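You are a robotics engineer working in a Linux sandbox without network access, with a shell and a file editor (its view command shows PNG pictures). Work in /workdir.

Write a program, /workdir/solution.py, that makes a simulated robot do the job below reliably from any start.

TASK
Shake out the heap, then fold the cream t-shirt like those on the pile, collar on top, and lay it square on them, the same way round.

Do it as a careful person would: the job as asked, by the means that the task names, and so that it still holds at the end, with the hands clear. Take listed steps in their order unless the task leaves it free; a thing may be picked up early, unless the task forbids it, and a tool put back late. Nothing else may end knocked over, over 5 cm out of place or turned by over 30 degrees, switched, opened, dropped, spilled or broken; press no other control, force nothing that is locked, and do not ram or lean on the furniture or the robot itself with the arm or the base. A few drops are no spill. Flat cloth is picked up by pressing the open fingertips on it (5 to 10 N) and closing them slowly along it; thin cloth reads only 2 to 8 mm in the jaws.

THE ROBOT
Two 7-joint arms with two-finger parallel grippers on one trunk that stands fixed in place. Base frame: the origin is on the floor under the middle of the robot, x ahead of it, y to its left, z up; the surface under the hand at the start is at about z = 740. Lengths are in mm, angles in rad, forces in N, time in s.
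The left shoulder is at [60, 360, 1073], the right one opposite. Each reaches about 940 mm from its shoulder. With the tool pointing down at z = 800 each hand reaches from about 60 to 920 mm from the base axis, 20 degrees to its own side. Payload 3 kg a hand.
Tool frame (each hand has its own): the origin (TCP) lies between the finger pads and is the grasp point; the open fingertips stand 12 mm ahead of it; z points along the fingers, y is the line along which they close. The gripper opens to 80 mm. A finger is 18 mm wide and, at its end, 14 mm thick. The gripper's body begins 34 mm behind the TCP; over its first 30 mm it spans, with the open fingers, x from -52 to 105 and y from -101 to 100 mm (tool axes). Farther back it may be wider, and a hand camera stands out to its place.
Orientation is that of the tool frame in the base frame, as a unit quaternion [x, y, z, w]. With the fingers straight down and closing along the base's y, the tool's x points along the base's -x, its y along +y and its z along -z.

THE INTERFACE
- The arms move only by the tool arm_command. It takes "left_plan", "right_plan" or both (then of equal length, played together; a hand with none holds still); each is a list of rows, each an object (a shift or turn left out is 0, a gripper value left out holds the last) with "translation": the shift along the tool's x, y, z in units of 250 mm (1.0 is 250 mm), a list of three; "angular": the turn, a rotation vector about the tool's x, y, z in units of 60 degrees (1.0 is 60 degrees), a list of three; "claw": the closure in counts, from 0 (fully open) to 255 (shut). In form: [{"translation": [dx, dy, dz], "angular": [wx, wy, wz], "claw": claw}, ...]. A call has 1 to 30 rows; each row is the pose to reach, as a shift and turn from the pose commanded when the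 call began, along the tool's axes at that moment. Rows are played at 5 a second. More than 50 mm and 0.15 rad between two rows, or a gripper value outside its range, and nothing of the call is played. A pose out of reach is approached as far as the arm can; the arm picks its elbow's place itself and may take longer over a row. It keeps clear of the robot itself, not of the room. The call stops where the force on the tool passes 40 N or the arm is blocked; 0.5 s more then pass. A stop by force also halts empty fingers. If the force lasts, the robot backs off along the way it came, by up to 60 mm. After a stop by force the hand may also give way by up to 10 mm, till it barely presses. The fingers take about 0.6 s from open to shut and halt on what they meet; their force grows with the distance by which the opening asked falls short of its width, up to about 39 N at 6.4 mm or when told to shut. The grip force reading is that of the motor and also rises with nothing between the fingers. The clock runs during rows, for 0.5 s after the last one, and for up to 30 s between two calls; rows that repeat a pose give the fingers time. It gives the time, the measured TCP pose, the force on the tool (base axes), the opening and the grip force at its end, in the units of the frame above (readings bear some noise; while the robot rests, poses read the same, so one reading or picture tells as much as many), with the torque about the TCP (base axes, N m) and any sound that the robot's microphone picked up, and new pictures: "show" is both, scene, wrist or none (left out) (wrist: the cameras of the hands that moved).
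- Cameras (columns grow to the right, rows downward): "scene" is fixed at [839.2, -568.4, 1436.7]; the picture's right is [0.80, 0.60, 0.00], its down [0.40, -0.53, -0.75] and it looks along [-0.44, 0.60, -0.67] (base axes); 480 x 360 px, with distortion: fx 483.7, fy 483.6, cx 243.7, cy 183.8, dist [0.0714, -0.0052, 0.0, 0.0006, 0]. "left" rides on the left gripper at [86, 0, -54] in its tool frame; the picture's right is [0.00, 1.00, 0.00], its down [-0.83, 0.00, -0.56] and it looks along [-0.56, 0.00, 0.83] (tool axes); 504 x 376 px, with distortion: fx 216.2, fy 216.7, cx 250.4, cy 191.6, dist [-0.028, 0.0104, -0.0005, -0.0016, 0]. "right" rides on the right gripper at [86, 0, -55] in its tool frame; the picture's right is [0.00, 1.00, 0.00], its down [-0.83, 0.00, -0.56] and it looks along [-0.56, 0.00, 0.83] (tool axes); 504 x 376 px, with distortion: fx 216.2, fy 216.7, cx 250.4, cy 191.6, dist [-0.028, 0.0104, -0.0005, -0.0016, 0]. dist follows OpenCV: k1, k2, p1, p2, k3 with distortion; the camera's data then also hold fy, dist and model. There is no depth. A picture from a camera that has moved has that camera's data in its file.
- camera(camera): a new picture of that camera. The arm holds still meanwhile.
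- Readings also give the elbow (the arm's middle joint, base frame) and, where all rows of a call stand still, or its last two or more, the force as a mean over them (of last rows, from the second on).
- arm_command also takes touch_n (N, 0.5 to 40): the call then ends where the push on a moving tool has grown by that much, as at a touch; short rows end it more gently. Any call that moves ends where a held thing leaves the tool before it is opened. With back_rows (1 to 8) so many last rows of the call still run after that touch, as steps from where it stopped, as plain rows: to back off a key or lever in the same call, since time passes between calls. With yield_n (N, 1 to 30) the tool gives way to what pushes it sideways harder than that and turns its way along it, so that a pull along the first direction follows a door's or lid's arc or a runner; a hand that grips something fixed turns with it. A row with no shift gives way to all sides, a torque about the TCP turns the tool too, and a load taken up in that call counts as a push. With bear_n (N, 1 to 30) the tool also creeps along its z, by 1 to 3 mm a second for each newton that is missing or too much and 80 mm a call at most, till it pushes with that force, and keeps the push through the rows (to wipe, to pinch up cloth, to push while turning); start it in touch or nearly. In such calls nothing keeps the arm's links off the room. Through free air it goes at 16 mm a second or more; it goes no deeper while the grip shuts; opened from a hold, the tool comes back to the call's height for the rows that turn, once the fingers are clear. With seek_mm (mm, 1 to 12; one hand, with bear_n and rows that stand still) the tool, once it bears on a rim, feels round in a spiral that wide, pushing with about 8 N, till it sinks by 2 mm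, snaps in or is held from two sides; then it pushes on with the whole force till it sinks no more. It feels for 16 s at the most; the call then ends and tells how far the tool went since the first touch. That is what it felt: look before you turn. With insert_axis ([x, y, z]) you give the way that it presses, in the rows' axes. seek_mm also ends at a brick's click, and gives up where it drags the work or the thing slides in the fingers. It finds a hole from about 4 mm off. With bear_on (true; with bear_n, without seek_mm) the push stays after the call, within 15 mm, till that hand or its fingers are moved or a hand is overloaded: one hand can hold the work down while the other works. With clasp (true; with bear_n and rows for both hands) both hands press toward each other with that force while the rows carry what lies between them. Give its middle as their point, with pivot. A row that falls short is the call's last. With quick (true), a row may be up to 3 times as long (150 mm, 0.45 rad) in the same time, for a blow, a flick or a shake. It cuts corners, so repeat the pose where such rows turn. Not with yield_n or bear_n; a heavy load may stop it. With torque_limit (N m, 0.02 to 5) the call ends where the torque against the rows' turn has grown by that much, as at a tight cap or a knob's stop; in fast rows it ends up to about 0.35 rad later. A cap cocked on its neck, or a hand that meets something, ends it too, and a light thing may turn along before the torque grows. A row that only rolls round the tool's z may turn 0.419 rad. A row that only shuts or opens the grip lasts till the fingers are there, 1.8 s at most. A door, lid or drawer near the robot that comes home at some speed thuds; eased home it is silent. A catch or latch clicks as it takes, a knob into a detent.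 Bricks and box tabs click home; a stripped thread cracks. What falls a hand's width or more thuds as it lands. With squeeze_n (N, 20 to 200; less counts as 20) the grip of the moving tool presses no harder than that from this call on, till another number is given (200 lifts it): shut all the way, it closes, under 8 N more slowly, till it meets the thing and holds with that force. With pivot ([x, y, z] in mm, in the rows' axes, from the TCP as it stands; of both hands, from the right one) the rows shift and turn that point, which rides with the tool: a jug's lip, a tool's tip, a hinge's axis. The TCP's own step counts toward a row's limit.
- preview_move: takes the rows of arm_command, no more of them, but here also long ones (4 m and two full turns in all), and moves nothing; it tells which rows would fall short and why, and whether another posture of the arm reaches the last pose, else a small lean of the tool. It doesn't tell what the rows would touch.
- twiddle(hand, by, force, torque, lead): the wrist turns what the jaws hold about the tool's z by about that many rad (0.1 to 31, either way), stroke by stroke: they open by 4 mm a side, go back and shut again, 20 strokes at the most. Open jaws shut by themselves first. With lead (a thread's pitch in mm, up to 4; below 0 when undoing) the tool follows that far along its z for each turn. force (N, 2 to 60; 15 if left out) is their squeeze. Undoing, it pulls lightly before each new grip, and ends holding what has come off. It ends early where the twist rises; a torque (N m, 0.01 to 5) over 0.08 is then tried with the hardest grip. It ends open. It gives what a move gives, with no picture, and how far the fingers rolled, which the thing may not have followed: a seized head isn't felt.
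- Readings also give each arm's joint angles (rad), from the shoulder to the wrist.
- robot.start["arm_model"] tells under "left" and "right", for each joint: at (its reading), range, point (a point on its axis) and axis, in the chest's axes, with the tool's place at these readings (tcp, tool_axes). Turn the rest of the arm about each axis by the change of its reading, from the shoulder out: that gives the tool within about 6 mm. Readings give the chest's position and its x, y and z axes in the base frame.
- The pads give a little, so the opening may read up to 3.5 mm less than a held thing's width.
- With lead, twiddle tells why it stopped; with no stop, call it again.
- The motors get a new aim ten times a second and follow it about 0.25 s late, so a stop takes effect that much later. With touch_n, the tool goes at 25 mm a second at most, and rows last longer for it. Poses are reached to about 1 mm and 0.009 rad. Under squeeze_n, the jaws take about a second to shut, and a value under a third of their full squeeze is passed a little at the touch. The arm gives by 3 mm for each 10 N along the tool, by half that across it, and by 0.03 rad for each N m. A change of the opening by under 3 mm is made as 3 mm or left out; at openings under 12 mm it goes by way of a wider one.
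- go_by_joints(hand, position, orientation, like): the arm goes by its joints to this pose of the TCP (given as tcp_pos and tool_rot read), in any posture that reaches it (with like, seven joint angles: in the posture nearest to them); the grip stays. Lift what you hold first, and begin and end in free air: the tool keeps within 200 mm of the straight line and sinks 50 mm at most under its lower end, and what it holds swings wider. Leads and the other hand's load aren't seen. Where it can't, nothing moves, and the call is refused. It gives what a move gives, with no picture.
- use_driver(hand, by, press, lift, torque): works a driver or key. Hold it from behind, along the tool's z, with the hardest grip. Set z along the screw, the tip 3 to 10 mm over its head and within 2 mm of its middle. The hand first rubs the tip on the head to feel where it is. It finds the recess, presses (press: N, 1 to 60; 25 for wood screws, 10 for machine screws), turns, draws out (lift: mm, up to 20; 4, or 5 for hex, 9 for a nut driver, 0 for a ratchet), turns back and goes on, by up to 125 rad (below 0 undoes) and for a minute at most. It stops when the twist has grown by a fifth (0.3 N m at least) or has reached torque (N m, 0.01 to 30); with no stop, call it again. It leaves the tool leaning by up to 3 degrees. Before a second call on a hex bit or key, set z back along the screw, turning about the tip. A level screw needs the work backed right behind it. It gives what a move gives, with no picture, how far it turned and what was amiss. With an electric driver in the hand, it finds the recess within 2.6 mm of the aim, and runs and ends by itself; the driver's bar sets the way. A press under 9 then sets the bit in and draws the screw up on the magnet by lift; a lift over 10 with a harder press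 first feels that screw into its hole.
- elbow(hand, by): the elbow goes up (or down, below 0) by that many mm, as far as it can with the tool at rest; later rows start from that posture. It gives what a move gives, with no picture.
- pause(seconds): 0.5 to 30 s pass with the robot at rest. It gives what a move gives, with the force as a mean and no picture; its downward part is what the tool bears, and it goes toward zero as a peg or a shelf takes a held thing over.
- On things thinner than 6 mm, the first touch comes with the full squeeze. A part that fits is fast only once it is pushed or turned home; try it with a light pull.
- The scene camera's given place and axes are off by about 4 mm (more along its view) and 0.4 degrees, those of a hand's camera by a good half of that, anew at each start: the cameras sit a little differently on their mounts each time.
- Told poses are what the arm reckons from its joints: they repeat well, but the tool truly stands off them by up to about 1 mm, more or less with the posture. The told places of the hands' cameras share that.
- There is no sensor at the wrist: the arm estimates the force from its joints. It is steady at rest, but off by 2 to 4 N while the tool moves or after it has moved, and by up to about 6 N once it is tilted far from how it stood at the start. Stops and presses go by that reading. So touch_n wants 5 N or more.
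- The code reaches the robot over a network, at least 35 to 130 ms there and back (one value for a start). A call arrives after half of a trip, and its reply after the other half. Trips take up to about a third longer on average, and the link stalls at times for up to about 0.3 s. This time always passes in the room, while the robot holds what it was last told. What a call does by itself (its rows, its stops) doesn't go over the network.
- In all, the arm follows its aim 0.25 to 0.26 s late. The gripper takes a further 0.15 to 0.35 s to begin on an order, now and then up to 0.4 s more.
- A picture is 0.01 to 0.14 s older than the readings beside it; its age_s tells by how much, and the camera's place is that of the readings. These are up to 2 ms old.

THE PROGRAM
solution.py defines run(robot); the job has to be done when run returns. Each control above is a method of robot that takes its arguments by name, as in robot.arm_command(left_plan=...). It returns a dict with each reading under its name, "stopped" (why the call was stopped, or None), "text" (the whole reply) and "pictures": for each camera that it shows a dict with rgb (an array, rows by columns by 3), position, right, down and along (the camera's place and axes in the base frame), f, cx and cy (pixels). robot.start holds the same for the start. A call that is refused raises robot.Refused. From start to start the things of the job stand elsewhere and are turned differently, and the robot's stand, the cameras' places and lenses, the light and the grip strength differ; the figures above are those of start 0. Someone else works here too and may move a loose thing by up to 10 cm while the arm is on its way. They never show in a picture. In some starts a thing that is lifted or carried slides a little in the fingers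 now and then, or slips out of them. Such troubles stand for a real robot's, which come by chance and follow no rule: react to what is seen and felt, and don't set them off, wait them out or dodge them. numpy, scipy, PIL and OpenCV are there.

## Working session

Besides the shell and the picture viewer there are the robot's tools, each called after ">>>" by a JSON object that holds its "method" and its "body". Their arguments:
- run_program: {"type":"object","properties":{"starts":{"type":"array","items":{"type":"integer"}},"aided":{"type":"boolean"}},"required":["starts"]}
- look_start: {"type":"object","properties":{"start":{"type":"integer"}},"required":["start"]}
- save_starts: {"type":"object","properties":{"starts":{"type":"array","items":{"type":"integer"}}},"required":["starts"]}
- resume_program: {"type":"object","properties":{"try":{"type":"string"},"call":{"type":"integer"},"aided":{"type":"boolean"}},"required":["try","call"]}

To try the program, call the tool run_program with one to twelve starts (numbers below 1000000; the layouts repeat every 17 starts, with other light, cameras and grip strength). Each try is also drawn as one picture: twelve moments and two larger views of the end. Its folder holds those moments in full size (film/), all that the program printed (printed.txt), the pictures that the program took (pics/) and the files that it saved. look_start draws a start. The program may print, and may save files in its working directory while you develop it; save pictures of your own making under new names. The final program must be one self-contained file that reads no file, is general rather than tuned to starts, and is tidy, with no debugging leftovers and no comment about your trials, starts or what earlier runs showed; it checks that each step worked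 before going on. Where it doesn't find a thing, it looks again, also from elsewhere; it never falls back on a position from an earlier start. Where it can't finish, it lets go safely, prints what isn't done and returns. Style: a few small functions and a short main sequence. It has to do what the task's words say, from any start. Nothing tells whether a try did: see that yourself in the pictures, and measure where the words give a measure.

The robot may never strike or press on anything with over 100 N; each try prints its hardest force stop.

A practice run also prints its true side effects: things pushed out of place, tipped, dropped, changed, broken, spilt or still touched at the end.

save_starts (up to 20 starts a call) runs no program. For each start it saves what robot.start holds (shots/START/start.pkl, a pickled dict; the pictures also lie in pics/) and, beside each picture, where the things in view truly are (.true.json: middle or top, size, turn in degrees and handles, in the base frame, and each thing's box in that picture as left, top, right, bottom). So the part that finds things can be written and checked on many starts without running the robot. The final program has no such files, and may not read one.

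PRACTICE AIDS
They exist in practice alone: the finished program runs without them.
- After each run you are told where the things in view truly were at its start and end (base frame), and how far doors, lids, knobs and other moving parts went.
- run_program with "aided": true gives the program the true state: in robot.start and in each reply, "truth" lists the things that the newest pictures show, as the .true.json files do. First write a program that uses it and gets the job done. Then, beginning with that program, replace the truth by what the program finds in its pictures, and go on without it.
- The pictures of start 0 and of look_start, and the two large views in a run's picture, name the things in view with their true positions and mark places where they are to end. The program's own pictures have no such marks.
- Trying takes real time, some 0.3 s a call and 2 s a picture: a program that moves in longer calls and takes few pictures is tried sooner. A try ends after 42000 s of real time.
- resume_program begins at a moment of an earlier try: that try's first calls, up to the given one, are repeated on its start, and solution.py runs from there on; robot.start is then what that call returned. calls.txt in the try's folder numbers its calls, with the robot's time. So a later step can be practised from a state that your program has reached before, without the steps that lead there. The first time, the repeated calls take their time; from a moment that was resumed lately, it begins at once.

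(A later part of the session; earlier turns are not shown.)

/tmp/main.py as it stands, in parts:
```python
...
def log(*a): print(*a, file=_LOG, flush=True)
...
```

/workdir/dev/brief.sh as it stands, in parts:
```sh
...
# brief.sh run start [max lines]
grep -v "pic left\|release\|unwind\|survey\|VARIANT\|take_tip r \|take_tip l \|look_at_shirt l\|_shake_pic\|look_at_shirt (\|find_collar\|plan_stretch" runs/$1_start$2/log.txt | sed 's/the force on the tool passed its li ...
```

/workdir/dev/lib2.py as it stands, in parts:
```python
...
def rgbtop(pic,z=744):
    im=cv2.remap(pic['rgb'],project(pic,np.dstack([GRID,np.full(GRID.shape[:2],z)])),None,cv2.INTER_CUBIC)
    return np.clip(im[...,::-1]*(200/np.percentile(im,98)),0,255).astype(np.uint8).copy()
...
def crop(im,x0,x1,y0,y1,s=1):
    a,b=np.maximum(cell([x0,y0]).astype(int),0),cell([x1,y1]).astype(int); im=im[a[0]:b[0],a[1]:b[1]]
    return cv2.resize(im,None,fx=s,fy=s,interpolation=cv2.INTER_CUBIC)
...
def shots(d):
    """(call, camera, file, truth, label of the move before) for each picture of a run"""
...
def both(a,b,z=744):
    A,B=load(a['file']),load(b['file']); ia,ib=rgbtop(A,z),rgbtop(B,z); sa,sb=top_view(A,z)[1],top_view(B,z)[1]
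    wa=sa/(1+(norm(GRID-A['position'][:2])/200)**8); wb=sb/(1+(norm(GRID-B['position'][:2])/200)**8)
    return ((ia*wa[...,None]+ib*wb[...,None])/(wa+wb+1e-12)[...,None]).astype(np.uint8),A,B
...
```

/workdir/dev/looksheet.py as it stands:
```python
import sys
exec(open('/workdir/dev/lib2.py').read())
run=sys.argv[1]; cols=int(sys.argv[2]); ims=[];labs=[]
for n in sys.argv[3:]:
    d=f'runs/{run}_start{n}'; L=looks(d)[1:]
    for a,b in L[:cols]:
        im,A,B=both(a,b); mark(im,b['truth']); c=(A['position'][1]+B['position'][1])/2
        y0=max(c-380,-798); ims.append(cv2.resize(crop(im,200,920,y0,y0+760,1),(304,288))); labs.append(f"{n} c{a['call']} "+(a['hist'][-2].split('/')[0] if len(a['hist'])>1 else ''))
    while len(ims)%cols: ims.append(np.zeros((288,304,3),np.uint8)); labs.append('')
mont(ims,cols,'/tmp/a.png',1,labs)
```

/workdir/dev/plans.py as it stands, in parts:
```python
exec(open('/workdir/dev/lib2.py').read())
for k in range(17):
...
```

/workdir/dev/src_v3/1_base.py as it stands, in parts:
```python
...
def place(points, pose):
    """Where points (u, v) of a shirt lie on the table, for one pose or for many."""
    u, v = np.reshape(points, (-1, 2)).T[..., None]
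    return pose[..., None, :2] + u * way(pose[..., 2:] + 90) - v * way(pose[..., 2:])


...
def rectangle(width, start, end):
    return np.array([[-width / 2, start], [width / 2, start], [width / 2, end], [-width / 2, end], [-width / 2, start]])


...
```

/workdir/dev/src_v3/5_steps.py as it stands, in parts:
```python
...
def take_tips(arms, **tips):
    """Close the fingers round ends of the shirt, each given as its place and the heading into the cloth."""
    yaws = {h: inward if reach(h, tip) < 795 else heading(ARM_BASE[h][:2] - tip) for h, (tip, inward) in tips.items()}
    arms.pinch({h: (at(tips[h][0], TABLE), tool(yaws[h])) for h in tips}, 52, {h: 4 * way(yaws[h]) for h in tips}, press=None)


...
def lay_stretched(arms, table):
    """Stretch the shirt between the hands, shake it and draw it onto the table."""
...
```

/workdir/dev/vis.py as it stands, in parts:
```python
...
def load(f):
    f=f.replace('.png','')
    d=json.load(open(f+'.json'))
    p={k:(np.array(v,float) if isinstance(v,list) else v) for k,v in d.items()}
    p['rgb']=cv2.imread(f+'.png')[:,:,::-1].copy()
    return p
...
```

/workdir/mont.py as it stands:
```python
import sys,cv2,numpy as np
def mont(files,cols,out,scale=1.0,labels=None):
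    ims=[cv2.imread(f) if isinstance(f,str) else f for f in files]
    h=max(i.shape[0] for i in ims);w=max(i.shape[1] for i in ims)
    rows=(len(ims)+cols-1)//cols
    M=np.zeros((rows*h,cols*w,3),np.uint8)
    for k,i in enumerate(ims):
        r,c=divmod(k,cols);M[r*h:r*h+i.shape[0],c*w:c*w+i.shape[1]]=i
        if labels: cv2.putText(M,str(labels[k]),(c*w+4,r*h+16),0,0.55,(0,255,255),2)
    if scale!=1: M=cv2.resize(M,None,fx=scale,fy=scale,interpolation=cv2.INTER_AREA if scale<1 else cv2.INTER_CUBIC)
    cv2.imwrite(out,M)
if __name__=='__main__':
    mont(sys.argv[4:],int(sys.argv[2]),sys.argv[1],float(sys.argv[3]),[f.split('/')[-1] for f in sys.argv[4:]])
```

View /tmp/a.png

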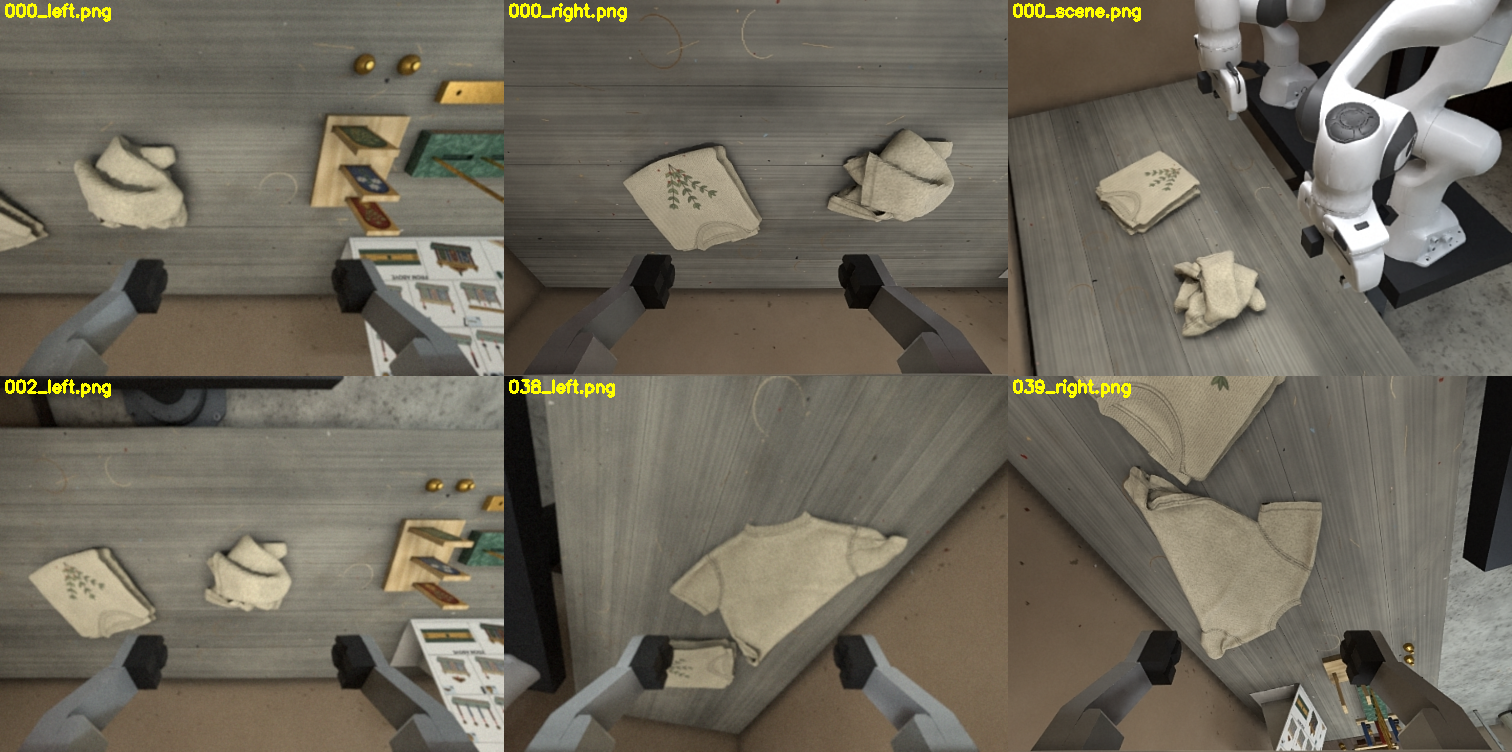

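```bash
cd /workdir; for s in 221 222 226 233 224; do echo "=== $s"; sed -n '/plan_fold/,$p' runs/026_start$s/log.txt | grep -v "pic left\|release\|unwind\|look_at_shirt\|pinch.* g0 " | sed 's/the force on the tool passed its limit/FORCE/; s/(the readings.*//; s/, /,/g; s/pic right \[\[.*\]\?,[0-9.]*\] (/pic (/' | cut -c1-170; done
```

```text
=== 221
   * plan_fold ((1,-1),[834.0,-274.1,-35.0],[508.8,-410.1,23.9])
44 [103] fold_sides/pinch l [355,13,755] w3.9 g15 f8 r [776,34,756] w4.3 g12 f7 
45 [107] fold_sides l [507,72,1151] w3.9 g15 f3 r [812,-222,1150] w4.2 g11 f1 
46 [112] fold_sides l [505,77,770] w3.8 g14 f2 r [851,-166,770] w4.0 g11 f1 
51 pic right [[464,41,742],[426,-12,742],[756,-145,741],[743,-238,747],[827,-257,742],763.0]
   * find_box ([633.3,-120.9,-33.4],209.0,484.2)
   fill 0.94 widths at 0,-190,-100,100,220 [207. 201. 206. 201. 192.]
52 [122] slide_pile l [451,300,1119] w78.8 g0 f2 r [568,-664,800] w78.8 g0 f2 
53 [123] slide_pile r [568,-663,756] w78.8 g0 f1 
54 [126] slide_pile r [557,-517,757] w78.9 g0 f2 
55 [128] slide_pile r [580,-572,930] w78.8 g0 f1 
56 [132] slide_pile/look_at_pile r [530,-410,1081] w78.8 g0 f1 
58 pic ([501.0,-415.0,771.0],28.0) ([511.0,-414.0,750.0],26.0)
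   * find_box ([498.5,-412.8,27.2],202.5,222.7)
61 pic right [[464,41,742],[426,-12,742],[756,-145,741],[743,-238,747],[827,-257,742],763.0]
   * find_box ([634.4,-121.8,-33.3],209.9,487.2)
   fill 0.93 widths at 0,-190,-100,100,220 [208. 200. 205. 201. 193.]
64 [151] lay_on_pile/pinch l [680,-54,757] w4.8 g39 f8 r [590,-190,756] w6.5 g13 f8 
69 [165] lay_on_pile/pinch l [680,-54,756] w6.9 g17 f9 r [591,-190,756] w7.0 g17 f9 
70 [170] lay_on_pile l [582,-277,1059] w6.8 g15 f1 r [655,-426,1061] w6.5 g15 f2 
71 [173] lay_on_pile l [369,-386,818] w6.8 g16 f2 r [446,-534,816] w6.5 g15 f1 
74 [180] check_stack/look_at_pile l [449,300,1120] w78.8 g0 f1 r [518,-413,1080] w80.0 g0 f1 
75 pic ('outline',[[348,-379,798],[438,-559,799],[622,-485,777],[534,-269,806]]) ([501.0,-415.0,771.0],28.0) ([511.0,-414.0,750.0],26.0)
   * find_box ([491.6,-412.4,27.8],231.8,244.8)
76 [184] check_stack r [618,-644,900] w80.0 g0 f0 
77 pic ('outline',[[348,-379,798],[438,-559,799],[622,-485,777],[534,-269,806]])
78 [190] check_stack r [392,-208,900] w80.0 g0 f1 
79 pic ('outline',[[348,-379,798],[438,-559,799],[622,-485,777],[534,-269,806]])
80 [193] check_stack r [321,-504,900] w80.0 g0 f2 
82 pic ('outline',[[348,-379,798],[438,-559,799],[622,-485,777],[534,-269,806]])
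83 [199] return_pile/slide_pile l [450,300,1120] w78.8 g0 f3 r [426,-274,800] w80.0 g0 f1 
84 [201] return_pile/slide_pile r [428,-274,757] w80.0 g0 f1 
85 [204] return_pile/slide_pile r [503,-400,776] w80.0 g0 f2 
86 [206] return_pile/slide_pile r [484,-342,930] w80.0 g0 f1 
87 [210] slide_pile/look_at_pile r [562,-514,1080] w80.0 g0 f1 
88 pic ([535.0,-508.0,771.0],14.0) ([537.0,-469.0,750.0],15.0)
   * find_box ([522.8,-500.1,11.7],238.9,242.2)
!! The shirt lies folded on the pile.
=== 222
   * plan_fold ((1,1),[756.0,87.5,15.0],[487.3,-360.5,-2.8])
44 [104] fold_sides/pinch l [710,141,755] w3.6 g42 f8 r [314,26,756] w3.6 g43 f7 
45 [107] fold_sides l [698,114,1151] w3.6 g43 f2 r [283,50,1152] w3.6 g43 f1 
46 [112] fold_sides l [682,176,770] w3.6 g43 f2 r [278,66,770] w3.6 g42 f1 
51 pic right [[272,21,741],[291,-71,741],[612,103,741],[662,39,747],[734,93,742],766.0]
   * find_box ([508.1,29.7,15.1],216.6,492.3)
   fill 0.95 widths at 0,-190,-100,100,220 [213. 210. 212. 212. 210.]
52 [122] slide_pile l [451,300,1120] w80.0 g0 f1 r [422,-584,799] w80.0 g0 f1 
53 [124] slide_pile r [420,-583,757] w80.0 g0 f1 
54 [127] slide_pile r [481,-477,756] w80.0 g0 f1 
55 [129] slide_pile r [479,-538,930] w80.0 g0 f1 
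56 [133] slide_pile/look_at_pile r [507,-360,1080] w80.0 g0 f2 
57 pic ([486.0,-363.0,771.0],1.0) ([495.0,-365.0,750.0],-3.0)
   * find_box ([480.0,-367.0,0.0],202.0,224.0)
60 pic right [[272,21,741],[291,-71,741],[612,103,741],[662,39,747],[734,93,742],766.0]
   * find_box ([508.9,30.3,15.1],216.7,494.2)
   fill 0.94 widths at 0,-190,-100,100,220 [212. 210. 212. 212. 210.]
63 [150] lay_on_pile/pinch l [488,110,757] w7.2 g19 f8 r [532,-52,758] w6.5 g20 f7 
64 [155] lay_on_pile l [614,-281,1062] w7.0 g18 f1 r [613,-453,1064] w6.3 g19 f1 
65 [158] lay_on_pile l [377,-281,817] w7.0 g18 f2 r [376,-452,818] w6.3 g18 f2 
68 [165] check_stack/look_at_pile l [450,300,1122] w80.0 g0 f2 r [500,-366,1079] w80.0 g0 f2 
69 pic ('outline',[[364,-470,800],[575,-477,787],[577,-237,791],[367,-259,803]]) ([486.0,-363.0,771.0],1.0) ([495.0,-365.0,750.0],-3.0)
   * find_box ([475.9,-358.3,-1.0],247.1,242.8)
   CHECK FAILED the shirt does not lie square on the pile
70 [169] check_stack r [481,-627,900] w80.0 g0 f0 
71 pic ('outline',[[364,-470,800],[575,-477,787],[577,-237,791],[367,-259,803]])
72 [174] check_stack r [479,-137,898] w80.0 g0 f1 
74 pic ('outline',[[364,-470,800],[575,-477,787],[577,-237,791],[367,-259,803]])
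75 [179] check_stack r [280,-367,899] w80.0 g0 f2 
76 pic ('outline',[[364,-470,800],[575,-477,787],[577,-237,791],[367,-259,803]])
77 [184] return_pile/slide_pile l [450,300,1120] w80.0 g0 f0 r [480,-212,799] w80.0 g0 f1 
78 [186] return_pile/slide_pile r [480,-212,758] w80.0 g0 f1 
79 [188] return_pile/slide_pile r [500,-322,776] w79.8 g0 f3 
80 [191] return_pile/slide_pile r [514,-265,929] w80.0 g0 f2 
81 [194] slide_pile/look_at_pile r [492,-440,1080] w80.0 g0 f2 
82 pic ([476.0,-435.0,771.0],-17.0) ([489.0,-425.0,750.0],-16.0)
   * find_box ([467.2,-427.1,-19.1],245.8,241.5)
!! The shirt lies folded on the pile.
=== 226
   * plan_fold ((1,1),[796.0,31.2,10.0],[649.3,-300.8,25.6])
44 [99] fold_sides/pinch l [738,42,754] w4.3 g8 f7 r [325,41,755] w4.3 g29 f9 
45 [103] fold_sides l [740,62,1149] w4.3 g7 f2 r [323,35,1152] w4.3 g29 f1 
46 [107] fold_sides l [730,126,770] w4.3 g8 f4 r [317,54,770] w4.3 g29 f2 
51 pic right [[301,9,742],[324,-74,741],[664,55,748],[692,-30,745],[774,50,742],769.0]
   * find_box ([542.5,-2.9,9.7],217.1,489.8)
   fill 0.94 widths at 0,-190,-100,100,220 [210. 208. 212. 212. 203.]
52 [118] slide_pile l [452,301,1120] w80.0 g0 f3 r [565,-690,802] w80.0 g0 f1 
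53 [119] slide_pile r [567,-689,756] w80.0 g0 f0 
54 [125] slide_pile r [700,-406,757] w80.0 g0 f3 
55 [127] slide_pile r [726,-461,930] w80.0 g0 f1 
56 [131] slide_pile/look_at_pile r [668,-301,1080] w80.0 g0 f3 
58 pic ([639.0,-307.0,771.0],30.0) ([648.0,-306.0,750.0],27.0)
   * find_box ([635.4,-311.5,29.1],207.7,227.9)
61 pic right [[301,9,742],[324,-74,741],[664,55,748],[692,-30,745],[774,50,742],769.0]
   * find_box ([543.4,-2.6,9.7],216.6,491.8)
   fill 0.94 widths at 0,-190,-100,100,220 [210. 208. 212. 211. 203.]
64 [149] lay_on_pile/pinch l [531,78,757] w6.8 g14 f8 r [558,-84,756] w4.7 g5 f8 
69 [164] lay_on_pile/pinch l [531,78,757] w8.1 g9 f9 r [558,-84,756] w7.8 g14 f9 
70 [168] lay_on_pile l [712,-173,1058] w7.8 g9 f3 r [795,-319,1061] w7.1 g12 f1 
71 [171] lay_on_pile l [504,-288,817] w7.8 g8 f2 r [585,-435,818] w7.1 g12 f2 
74 [178] check_stack/look_at_pile l [449,300,1121] w79.7 g0 f3 r [655,-312,1080] w80.0 g0 f2 
75 pic ('outline',[[476,-280,811],[577,-457,802],[768,-363,794],[666,-163,803]]) ([639.0,-307.0,771.0],30.0) ([648.0,-306.0,750.0],27.0)
   * find_box ([623.8,-317.8,29.7],241.6,249.3)
   CHECK FAILED the shirt does not lie square on the pile
76 [182] check_stack r [762,-539,900] w80.0 g0 f2 
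77 pic ('outline',[[476,-280,811],[577,-457,802],[768,-363,794],[666,-163,803]])
78 [188] check_stack r [523,-111,899] w80.0 g0 f1 
79 pic ('outline',[[476,-280,811],[577,-457,802],[768,-363,794],[666,-163,803]])
80 [192] check_stack r [461,-410,898] w80.0 g0 f2 
81 pic ('outline',[[476,-280,811],[577,-457,802],[768,-363,794],[666,-163,803]])
82 [196] return_pile/slide_pile l [450,300,1120] w79.7 g0 f3 r [560,-175,800] w80.0 g0 f1 
83 [198] return_pile/slide_pile r [560,-176,757] w80.0 g0 f3 
84 [203] return_pile/slide_pile r [694,-449,776] w80.0 g0 f2 
85 [205] return_pile/slide_pile r [721,-395,930] w80.0 g0 f2 
86 [208] slide_pile/look_at_pile r [661,-556,1080] w80.0 g0 f2 
87 pic ([646.0,-548.0,763.0],-31.0) ([672.0,-363.0,750.0],9.0)
   * find_box ([650.9,-478.8,-16.0],396.7,273.2)
88 [209] slide_pile/look_at_pile r [671,-479,1079] w80.0 g0 f1 
89 pic ([646.0,-548.0,763.0],-31.0) ([672.0,-363.0,750.0],9.0)
   * find_box ([652.5,-472.2,-15.9],401.6,272.0)
90 [213] return_pile/slide_pile l [450,300,1119] w79.7 g0 f2 r [695,-322,800] w80.0 g0 f3 
91 [215] return_pile/slide_pile r [696,-323,776] w80.0 g0 f7 stopped in row 6 (right hand): FORCE at 43 N 
!! Setback: a move ended early: stopped in row 6 (right hand): FORCE at 43 N 
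92 [217] return_pile/slide_pile r [696,-323,924] w80.0 g0 f2 
!! time limit of the harness
=== 233
   * plan_fold ((1,1),[754.0,91.7,15.0],[500.2,-396.3,12.2])
43 [98] fold_sides/pinch l [683,98,755] w4.7 g6 f8 r [303,-88,755] w3.6 g22 f8 
44 [102] fold_sides l [701,120,1151] w4.3 g6 f2 r [277,50,1154] w3.6 g22 f2 
45 [106] fold_sides l [686,182,770] w4.3 g6 f2 r [269,70,770] w3.6 g22 f2 
51 pic right [[267,24,742],[293,-57,742],[613,107,741],[656,30,745],[733,101,742],766.0]
   * find_box ([507.5,37.5,14.5],214.5,497.0)
   fill 0.94 widths at 0,-190,-100,100,220 [213. 207. 211. 209. 204.]
52 [118] slide_pile l [450,300,1120] w78.5 g0 f2 r [423,-695,800] w78.5 g0 f3 
53 [120] slide_pile r [424,-695,756] w78.5 g0 f2 
54 [124] slide_pile r [525,-511,756] w78.5 g0 f2 
55 [126] slide_pile r [537,-570,930] w78.5 g0 f2 
56 [130] slide_pile/look_at_pile r [520,-395,1080] w78.5 g0 f2 
57 pic ([498.0,-399.0,771.0],16.0) ([509.0,-392.0,750.0],13.0)
   * find_box ([493.4,-403.2,18.4],201.8,228.3)
60 pic right [[267,24,742],[293,-57,742],[613,107,741],[656,30,745],[733,101,742],766.0]
   * find_box ([506.8,37.5,14.3],214.5,494.2)
   fill 0.94 widths at 0,-190,-100,100,220 [213. 205. 209. 210. 204.]
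63 [145] lay_on_pile/pinch l [486,119,757] w8.3 g12 f7 r [528,-44,756] w6.5 g9 f9 
64 [150] lay_on_pile l [595,-277,1062] w7.6 g11 f2 r [650,-444,1062] w6.1 g9 f3 
65 [153] lay_on_pile l [369,-354,818] w7.6 g10 f2 r [422,-517,817] w6.1 g10 f3 
68 [160] check_stack/look_at_pile l [449,298,1123] w79.9 g0 f2 r [514,-404,1081] w79.9 g0 f1 
69 pic ('outline',[[350,-343,799],[420,-538,805],[619,-486,797],[545,-252,778]]) ([498.0,-399.0,771.0],16.0) ([509.0,-392.0,750.0],13.0)
   * find_box ([489.5,-405.3,19.7],248.9,246.2)
   CHECK FAILED the shirt does not lie square on the pile
70 [164] check_stack r [576,-650,901] w79.9 g0 f3 
71 pic ('outline',[[350,-343,799],[420,-538,805],[619,-486,797],[545,-252,778]])
72 [170] check_stack r [423,-184,900] w79.9 g0 f1 
73 pic ('outline',[[350,-343,799],[420,-538,805],[619,-486,797],[545,-252,778]])
74 [173] check_stack r [304,-467,902] w79.9 g0 f3 
75 pic ('outline',[[350,-343,799],[420,-538,805],[619,-486,797],[545,-252,778]])
76 [177] return_pile/slide_pile l [450,300,1120] w79.9 g0 f2 r [445,-256,798] w79.9 g0 f3 
77 [179] return_pile/slide_pile r [444,-256,757] w79.9 g0 f3 
78 [183] return_pile/slide_pile r [537,-447,776] w79.9 g0 f5 
79 [185] return_pile/slide_pile r [560,-392,929] w79.9 g0 f1 
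80 [188] slide_pile/look_at_pile r [505,-557,1080] w79.9 g0 f3 
81 pic ([492.0,-546.0,771.0],-30.0) ([520.0,-459.0,750.0],-5.0)
   * find_box ([495.9,-516.5,-24.4],319.8,253.4)
82 [191] return_pile/slide_pile l [449,300,1120] w79.9 g0 f1 r [560,-376,798] w79.9 g0 f3 
83 [193] return_pile/slide_pile r [562,-376,775] w79.9 g0 f6 stopped in row 6 (right hand): FORCE at 50 N 
!! Setback: a move ended early: stopped in row 6 (right hand): FORCE at 50 N 
84 [195] return_pile/slide_pile r [562,-376,925] w79.9 g0 f1 
85 [198] slide_pile/look_at_pile r [504,-556,1080] w79.9 g0 f2 
86 pic ([492.0,-546.0,771.0],-30.0) ([520.0,-459.0,750.0],-5.0)
   * find_box ([495.9,-516.4,-24.5],319.6,251.8)
87 [201] return_pile/slide_pile l [450,300,1120] w79.9 g0 f2 r [561,-375,799] w79.9 g0 f4 
88 [203] return_pile/slide_pile r [563,-376,775] w79.9 g0 f8 stopped in row 6 (right hand): FORCE at 46 N 
!! Setback: a move ended early: stopped in row 6 (right hand): FORCE at 46 N 
89 [205] return_pile/slide_pile r [562,-376,925] w79.9 g0 f2 
90 [207] slide_pile/look_at_pile r [505,-558,1080] w79.9 g0 f5 
91 pic ([492.0,-546.0,771.0],-30.0) ([520.0,-459.0,750.0],-5.0)
   * find_box ([496.1,-516.0,-24.5],320.4,252.0)
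!! Setback: the pile is not back in its place
!! The shirt lies folded on the pile.
=== 224
   * plan_fold ((1,-1),[836.0,-327.6,-35.0],[463.1,-435.6,19.0])
88 [189] fold_sides/pinch l [358,-32,755] w4.2 g15 f7 r [769,-67,754] w3.7 g44 f8 
89 [193] fold_sides l [510,15,1152] w4.2 g14 f1 r [811,-272,1150] w3.7 g44 f4 
90 [198] fold_sides l [510,23,771] w4.0 g14 f3 r [853,-217,771] w3.7 g44 f3 
95 pic right [[469,-3,742],[420,-74,742],[743,-214,741],[740,-284,747],[827,-309,742],765.0]
   * find_box ([636.8,-171.1,-34.6],219.2,489.7)
   fill 0.93 widths at 0,-190,-100,100,220 [214. 214. 216. 206. 200.]
96 [208] slide_pile l [451,300,1121] w79.0 g0 f2 r [456,-754,800] w78.8 g0 f2 
97 [210] slide_pile r [458,-754,757] w78.8 g0 f1 
98 [214] slide_pile r [501,-546,756] w78.8 g0 f1 
99 [216] slide_pile r [520,-604,930] w78.8 g0 f3 
!! time limit of the harness
```

```bash
cd /workdir; cat > dev/packets.py <<'EOF'
import sys
exec(open('/workdir/dev/lib2.py').read())
run=sys.argv[1]; ims=[];labs=[]
for n in sys.argv[2:]:
    d=f'runs/{run}_start{n}'; S=shots(d)
    k=[i for i,s in enumerate(S) if s['hist'] and s['hist'][-1].startswith('check_stack')]
    if not k: continue
    top=S[k[0]]; P=load(top['file']); im=rgbtop(P,795); c=np.array(P['position'][:2])+[70,0]
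    l=[l for l in open(d+'/log.txt') if l.startswith(f"{top['call']} pic")][0]
    o=np.array(ast.literal_eval(re.search(r"'outline', (\[\[.*?\]\])",l).group(1))); m=re.search(r"\(\[([-\d.]+), ([-\d.]+), 7[67]\d.0\], ([-\d.]+)\)",l); pile=np.array(list(map(float,m.groups())))
    c=pile[:2]; x0,y0=c-170; im=crop(im,x0,x0+340,y0,y0+340,2.2)
    f=lambda p:tuple(int(v) for v in ((np.array(p[:2])-[x0,y0])*1.1)[::-1])
    cv2.polylines(im,[np.array([f(p) for p in place(rectangle(215,-122,122),pile)])],True,(0,255,0),1)
    cv2.polylines(im,[np.array([f(p) for p in o])],True,(255,0,0),1)
    for j,p in enumerate(top['truth']): cv2.putText(im,'0123N'[j],f(p),0,0.45,(0,0,255),1)
    row=[im]+[np.clip(cv2.imread(S[i]['file'])[20:270,85:420]*1.3,0,255).astype(np.uint8) for i in k[1:4]]
    for r in row: ims.append(cv2.resize(r,(374,374) if r is im else (374,280))); labs.append(str(n))
ims=[np.vstack([i,np.zeros((374-len(i),374,3),np.uint8)]) for i in ims]
mont(ims,4,'/tmp/a.png',1,labs)
EOF
python3 dev/packets.py 026 221 222 226; cp /tmp/a.png /tmp/b.png; python3 dev/packets.py 026 227 228 233
```

```text
(no output)
```

View /tmp/b.png

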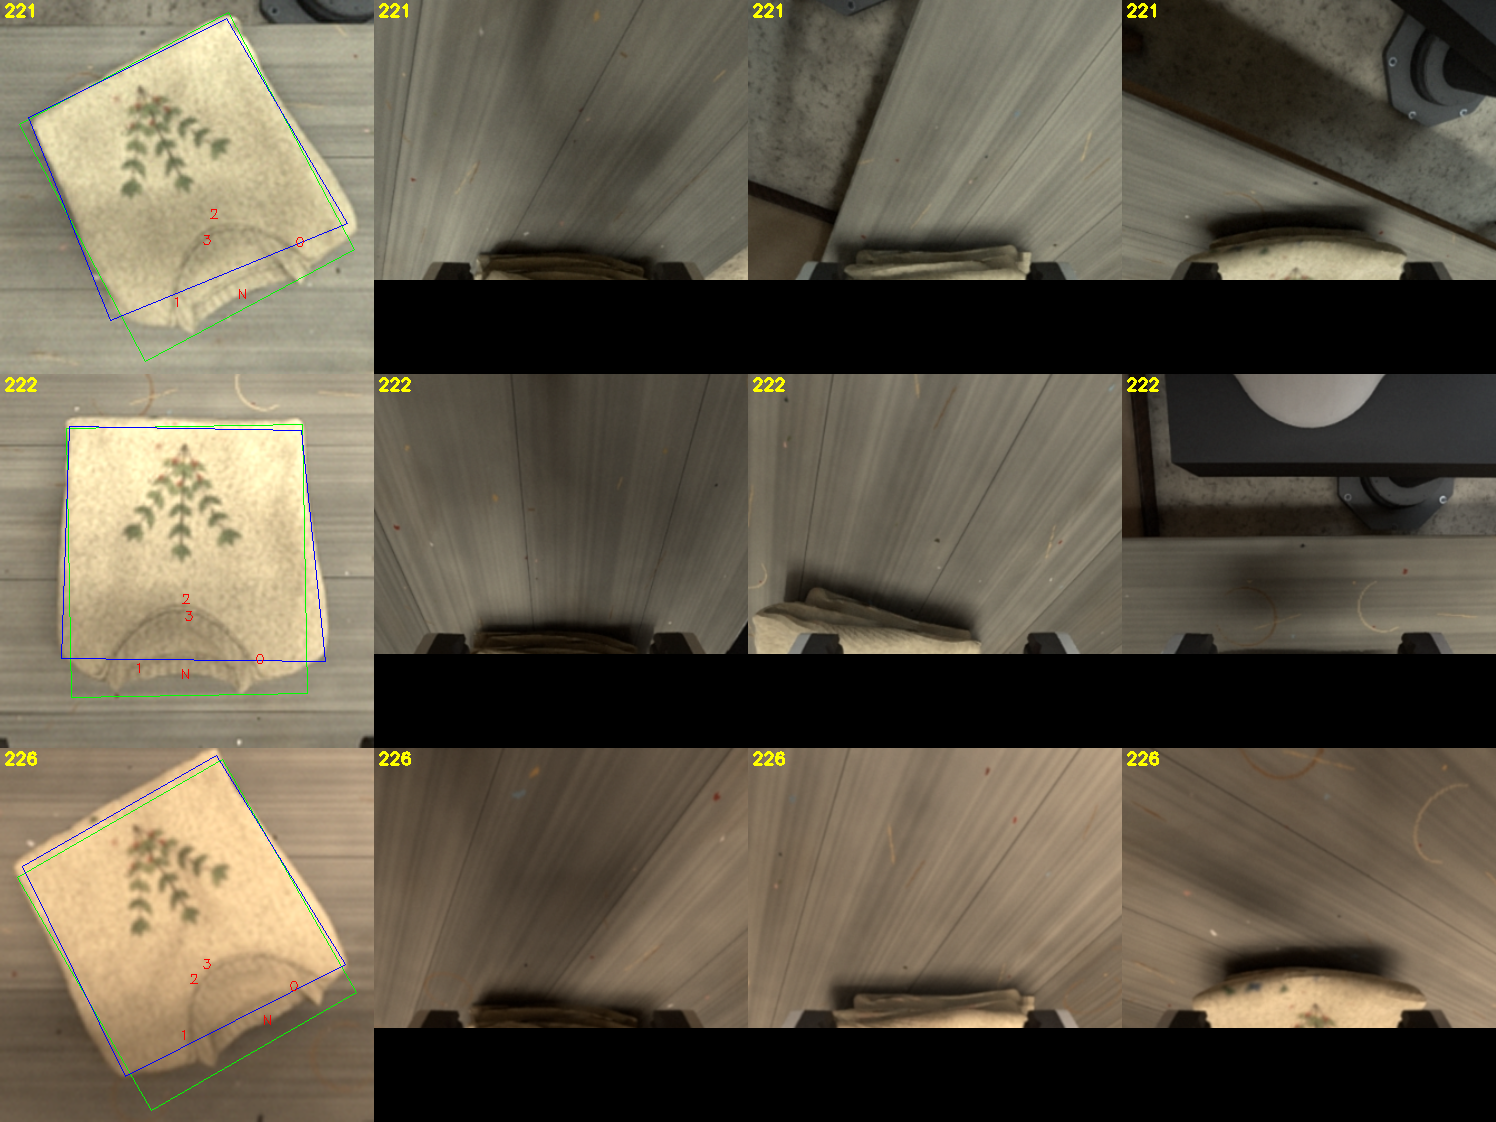

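View /tmp/a.png

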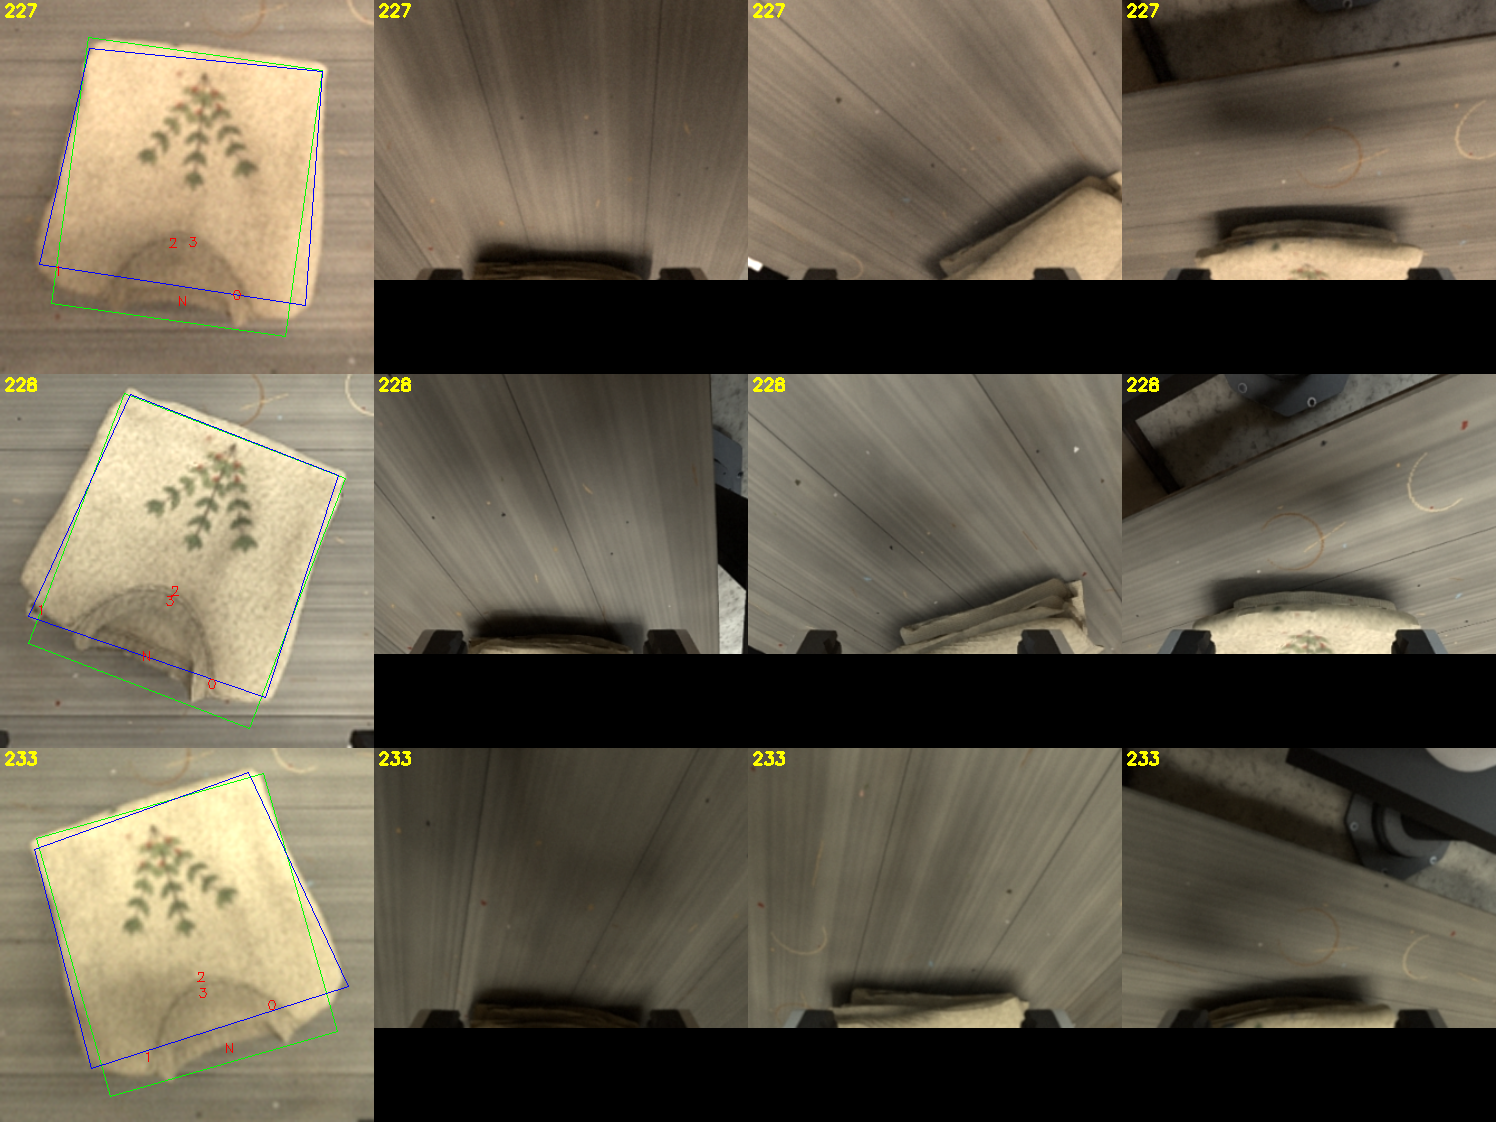

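```bash
cd /workdir; cat > dev/story.sh <<'EOF'
#!/bin/bash
# story.sh run start: decisions only
grep "pinch.* g[1-9]\|Setback\|stopped\|find_hem\|find_collar\|find_flat\|look_at_shirt (\|find_tip\|fill\|CHECK\|plan_flat" runs/$1_start$2/log.txt | sed 's/the force on the tool passed its limit/FORCE/; s/(the readings.*//; s/, /,/g; s/ *\* look_at_shirt (,<area \([0-9]*\)...>)/LOOK a\1/; s/ *\* find_hem (\[\(.*\)\],\(.*\))/ hem \2/; s/ *\* find_collar (\[.*\],\(.*\))/ col \1/; s/ *\* find_flat (\[.*\],\(.*\))/ flat \1/; s/ *\* find_tip (\(.*\))/ tip \1/; s/ *\* plan_flat/ plan/; s/stopped in row.*changed b.*/taut/; s/open_up\/lay_stretched.*taut/taut/; s/take_tips.pinch/T/' | awk '{ if ($0 ~ /^LOOK|^!!|spread|fold_sides|lay_on/) printf "\n%s", $0; else printf " |%s", $0 } END {print ""}' | cut -c1-260
EOF
for s in 223 224 225 229 237; do echo "=== $s"; bash dev/story.sh 026 $s; done; python3 dev/looksheet.py 026 7 223 224 225 229 237
```

```text
=== 223

LOOK a26 | hem 21.4 | col 12.8 | flat 24.0 | tip [675.1,136.1],119.0 |12 [20] T l [673,140,755] w4.6 g10 f2  | tip [490.1,131.5],60.7 |20 [40] T r [493,136,758] w9.2 g33 f12  |22 [46] taut
LOOK a48 | hem 16.9 | col 6.0 | flat 24.0 | tip [743.1,282.7],-83.6 |33 [67] T l [745,279,757] w7.6 g18 f8  | tip [574.0,73.4],124.5 |41 [87] T r [572,77,755] w6.2 g14 f4 
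LOOK a56 | hem 15.6 | col 7.8 | flat 23.5 | tip [692.3,-68.3],118.4 |54 [122] T l [690,-65,756] w6.7 g17 f3  | tip [509.0,24.6],74.5 |63 [145] T r [510,28,755] w5.1 g19 f1 
LOOK a95 | hem 10.4 | col 2.6 | flat 24.0 | tip [470.0,258.3],-32.0 | tip [700.9,-70.9],129.2 | tip [470.0,258.3],-32.0 |78 [179] T l [473,256,755] w4.4 g11 f2  | tip [591.5,31.8],139.7 |86 [199] T r [589,35,755] w4.4 g13 f2 
=== 224

LOOK a27 | hem 21.3 | col 13.1 | flat 24.0 | tip [608.8,-391.2],100.7 |12 [19] T r [607,-387,754] w4.8 g8 f3 
LOOK a36 | hem 18.2 | col 9.6 | flat 24.0 | tip [560.9,-13.2],-91.1 |22 [38] T l [561,-17,755] w4.0 g8 f2  | tip [581.6,-161.1],111.3 |30 [56] T r [580,-157,756] w8.1 g23 f7 
LOOK a67 | hem 14.4 | col 6.9 | flat 24.0 | tip [566.3,-295.4],8.1 |43 [84] T l [565,-292,758] w3.1 g8 f4  | tip [583.9,-159.2],124.5 |51 [103] T r [582,-156,755] w5.1 g6 f1 
LOOK a107 | hem 7.2 | col 3.5 | flat 24.0 | tip [412.8,-147.1],-29.4 | tip [762.8,-459.3],131.4 |63 [128] T l [416,-150,755] w4.6 g13 f2 r [760,-456,754] w5.1 g6 f2 
LOOK a126 | hem 3.1 | col 4.9 | flat 11.1
75 [151] spread/pinch l [420,-106,755] w2.6 g17 f7 r [458,-398,755] w3.5 g13 f12  | plan [816.0,-171.6,-5.0]
LOOK a163 | hem 1.9 | col 4.7 | flat 1.2
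88 [189] fold_sides/pinch l [358,-32,755] w4.2 g15 f7 r [769,-67,754] w3.7 g44 f8 
LOOK a100 |   fill 0.93 widths at 0,-190,-100,100,220 [214. 214. 216. 206. 200.]
=== 225

LOOK a28 | hem 21.4 | col 12.5 | flat 24.0 | tip [621.7,136.7],114.0 |12 [20] T l [620,140,755] w4.2 g20 f4  | tip [617.1,88.6],130.4 |20 [39] T r [614,92,755] w3.5 g19 f2 
LOOK a133 | hem 4.0 | col 5.9 | flat 10.0
32 [63] spread/pinch l [453,398,754] w6.4 g11 f7 r [372,110,755] w3.7 g8 f8  | plan [816.0,158.0,5.0]
LOOK a150 | hem 3.8 | col 5.6 | flat 2.6
44 [90] spread/pinch l [336,271,758] w5.3 g20 f9 r [365,-32,755] w3.7 g7 f8  | plan [816.0,158.0,5.0]
LOOK a151 | hem 4.1 | col 5.7 | flat 2.5 | tip [331.7,266.2],-41.1 |58 [122] T l [335,264,756] w12.3 g2 f4  | tip [492.8,38.2],79.7 |66 [142] T r [494,42,756] w4.8 g6 f1 
LOOK a92 | hem 11.0 | col 5.0 | flat 23.4 | tip [695.8,-25.4],130.9 |80 [174] T l [692,-22,755] w6.2 g3 f2  | tip [495.4,131.4],42.0 |89 [197] T r [498,133,755] w7.0 g7 f2  |91 [204] open_up/lay_stretched l [485,509,1170] w3.3 g20 f3 r [396,1,1170] w0.0 g16 f3
!! Setback: a hand does not hold the shirt
=== 229

LOOK a27 | hem 21.4 | col 12.3 | flat 24.0 | tip [646.5,-390.8],109.0 |12 [19] T r [646,-387,755] w5.0 g7 f3 
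LOOK a38 | hem 18.8 | col 9.4 | flat 24.0 | tip [546.0,-45.0],-79.2 |22 [38] T l [547,-49,755] w4.7 g5 f3  | tip [590.7,-223.3],116.9 |30 [58] T r [589,-220,755] w6.8 g12 f5  |34 [70] open_up/lay_stretched l [720,-6,794] w4.0 g4 f2 r [719,-501,793] w6.5 g12 f2
!! Setback: a move ended early: stopped in row 15 (right hand): FORCE at 55 N 
LOOK a83 | hem 10.3 | col 5.8 | flat 24.0 | tip [702.1,-56.8],-21.4 |42 [82] T l [702,-57,756] w50.5 g1 f1  |43 [85] T l [706,-59,755] w4.3 g8 f3  | tip [504.6,-145.1],78.5 |51 [106] T r [507,-141,756] w6.2 g9 f7  |53 [112] open_up/lay_stretched l [476,6,1169]
!! Setback: a hand does not hold the shirt
LOOK a44 | hem 17.4 | col 5.8 | flat 24.0 | tip [559.2,-118.4],-118.3 |67 [138] T l [560,-123,759] w8.1 g7 f14  | tip [577.0,-151.1],110.1 |75 [157] T r [577,-147,757] w8.7 g15 f9  |77 [164] taut
LOOK a70 | hem 13.9 | col 7.6 | flat 24.0 | tip [561.6,-248.2],-4.6 |88 [184] T l [566,-249,756] w4.0 g7 f1  | tip [553.0,-259.7],102.7 |96 [204] T r [552,-256,755] w4.7 g7 f3 
=== 237

LOOK a27 | hem 21.3 | col 13.1 | flat 24.0 | tip [551.4,-172.8],101.8 |12 [20] T l [551,-170,755] w4.4 g20 f2  | tip [622.1,41.2],134.2 |20 [40] T r [620,44,756] w6.7 g5 f5  |22 [47] open_up/lay_stretched l [450,193,1170] w4.1 g20 f2 r [451,-327,1171] w0.0 g15
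!! Setback: a hand does not hold the shirt
LOOK a45 | hem 17.8 | col 8.0 | flat 24.0 | tip [573.3,13.8],-105.9 |36 [71] T l [572,10,755] w6.7 g10 f4  | tip [552.3,1.9],138.5 |44 [90] T r [550,4,755] w5.5 g4 f3  |46 [97] open_up/lay_stretched l [450,194,1169] w6.3 g9 f2 r [450,-327,1170] w0.0 g16 f3 sto
!! Setback: a hand does not hold the shirt
LOOK a41 | hem 17.9 | col 7.4 | flat 24.0 | tip [504.5,67.7],-65.7 |60 [121] T l [507,64,756] w5.9 g5 f5  | tip [607.9,-6.5],99.5 |69 [140] T r [608,-3,756] w7.8 g10 f7 
LOOK a98 | hem 10.4 | col 2.9 | flat 10.8 | tip [454.3,15.2],-28.3 | tip [749.4,-299.6],139.6 |81 [165] T l [458,14,755] w5.2 g5 f4 r [746,-297,754] w3.3 g3 f3 
LOOK a111 | hem 5.2 | col 4.2 | flat 24.0
93 [188] spread/pinch l [460,118,757] w4.4 g20 f9 r [447,-197,756] w5.2 g20 f8  | plan [800.0,52.8,15.0]
LOOK a145 | hem 2.9 | col 4.6 | flat 1.6
```

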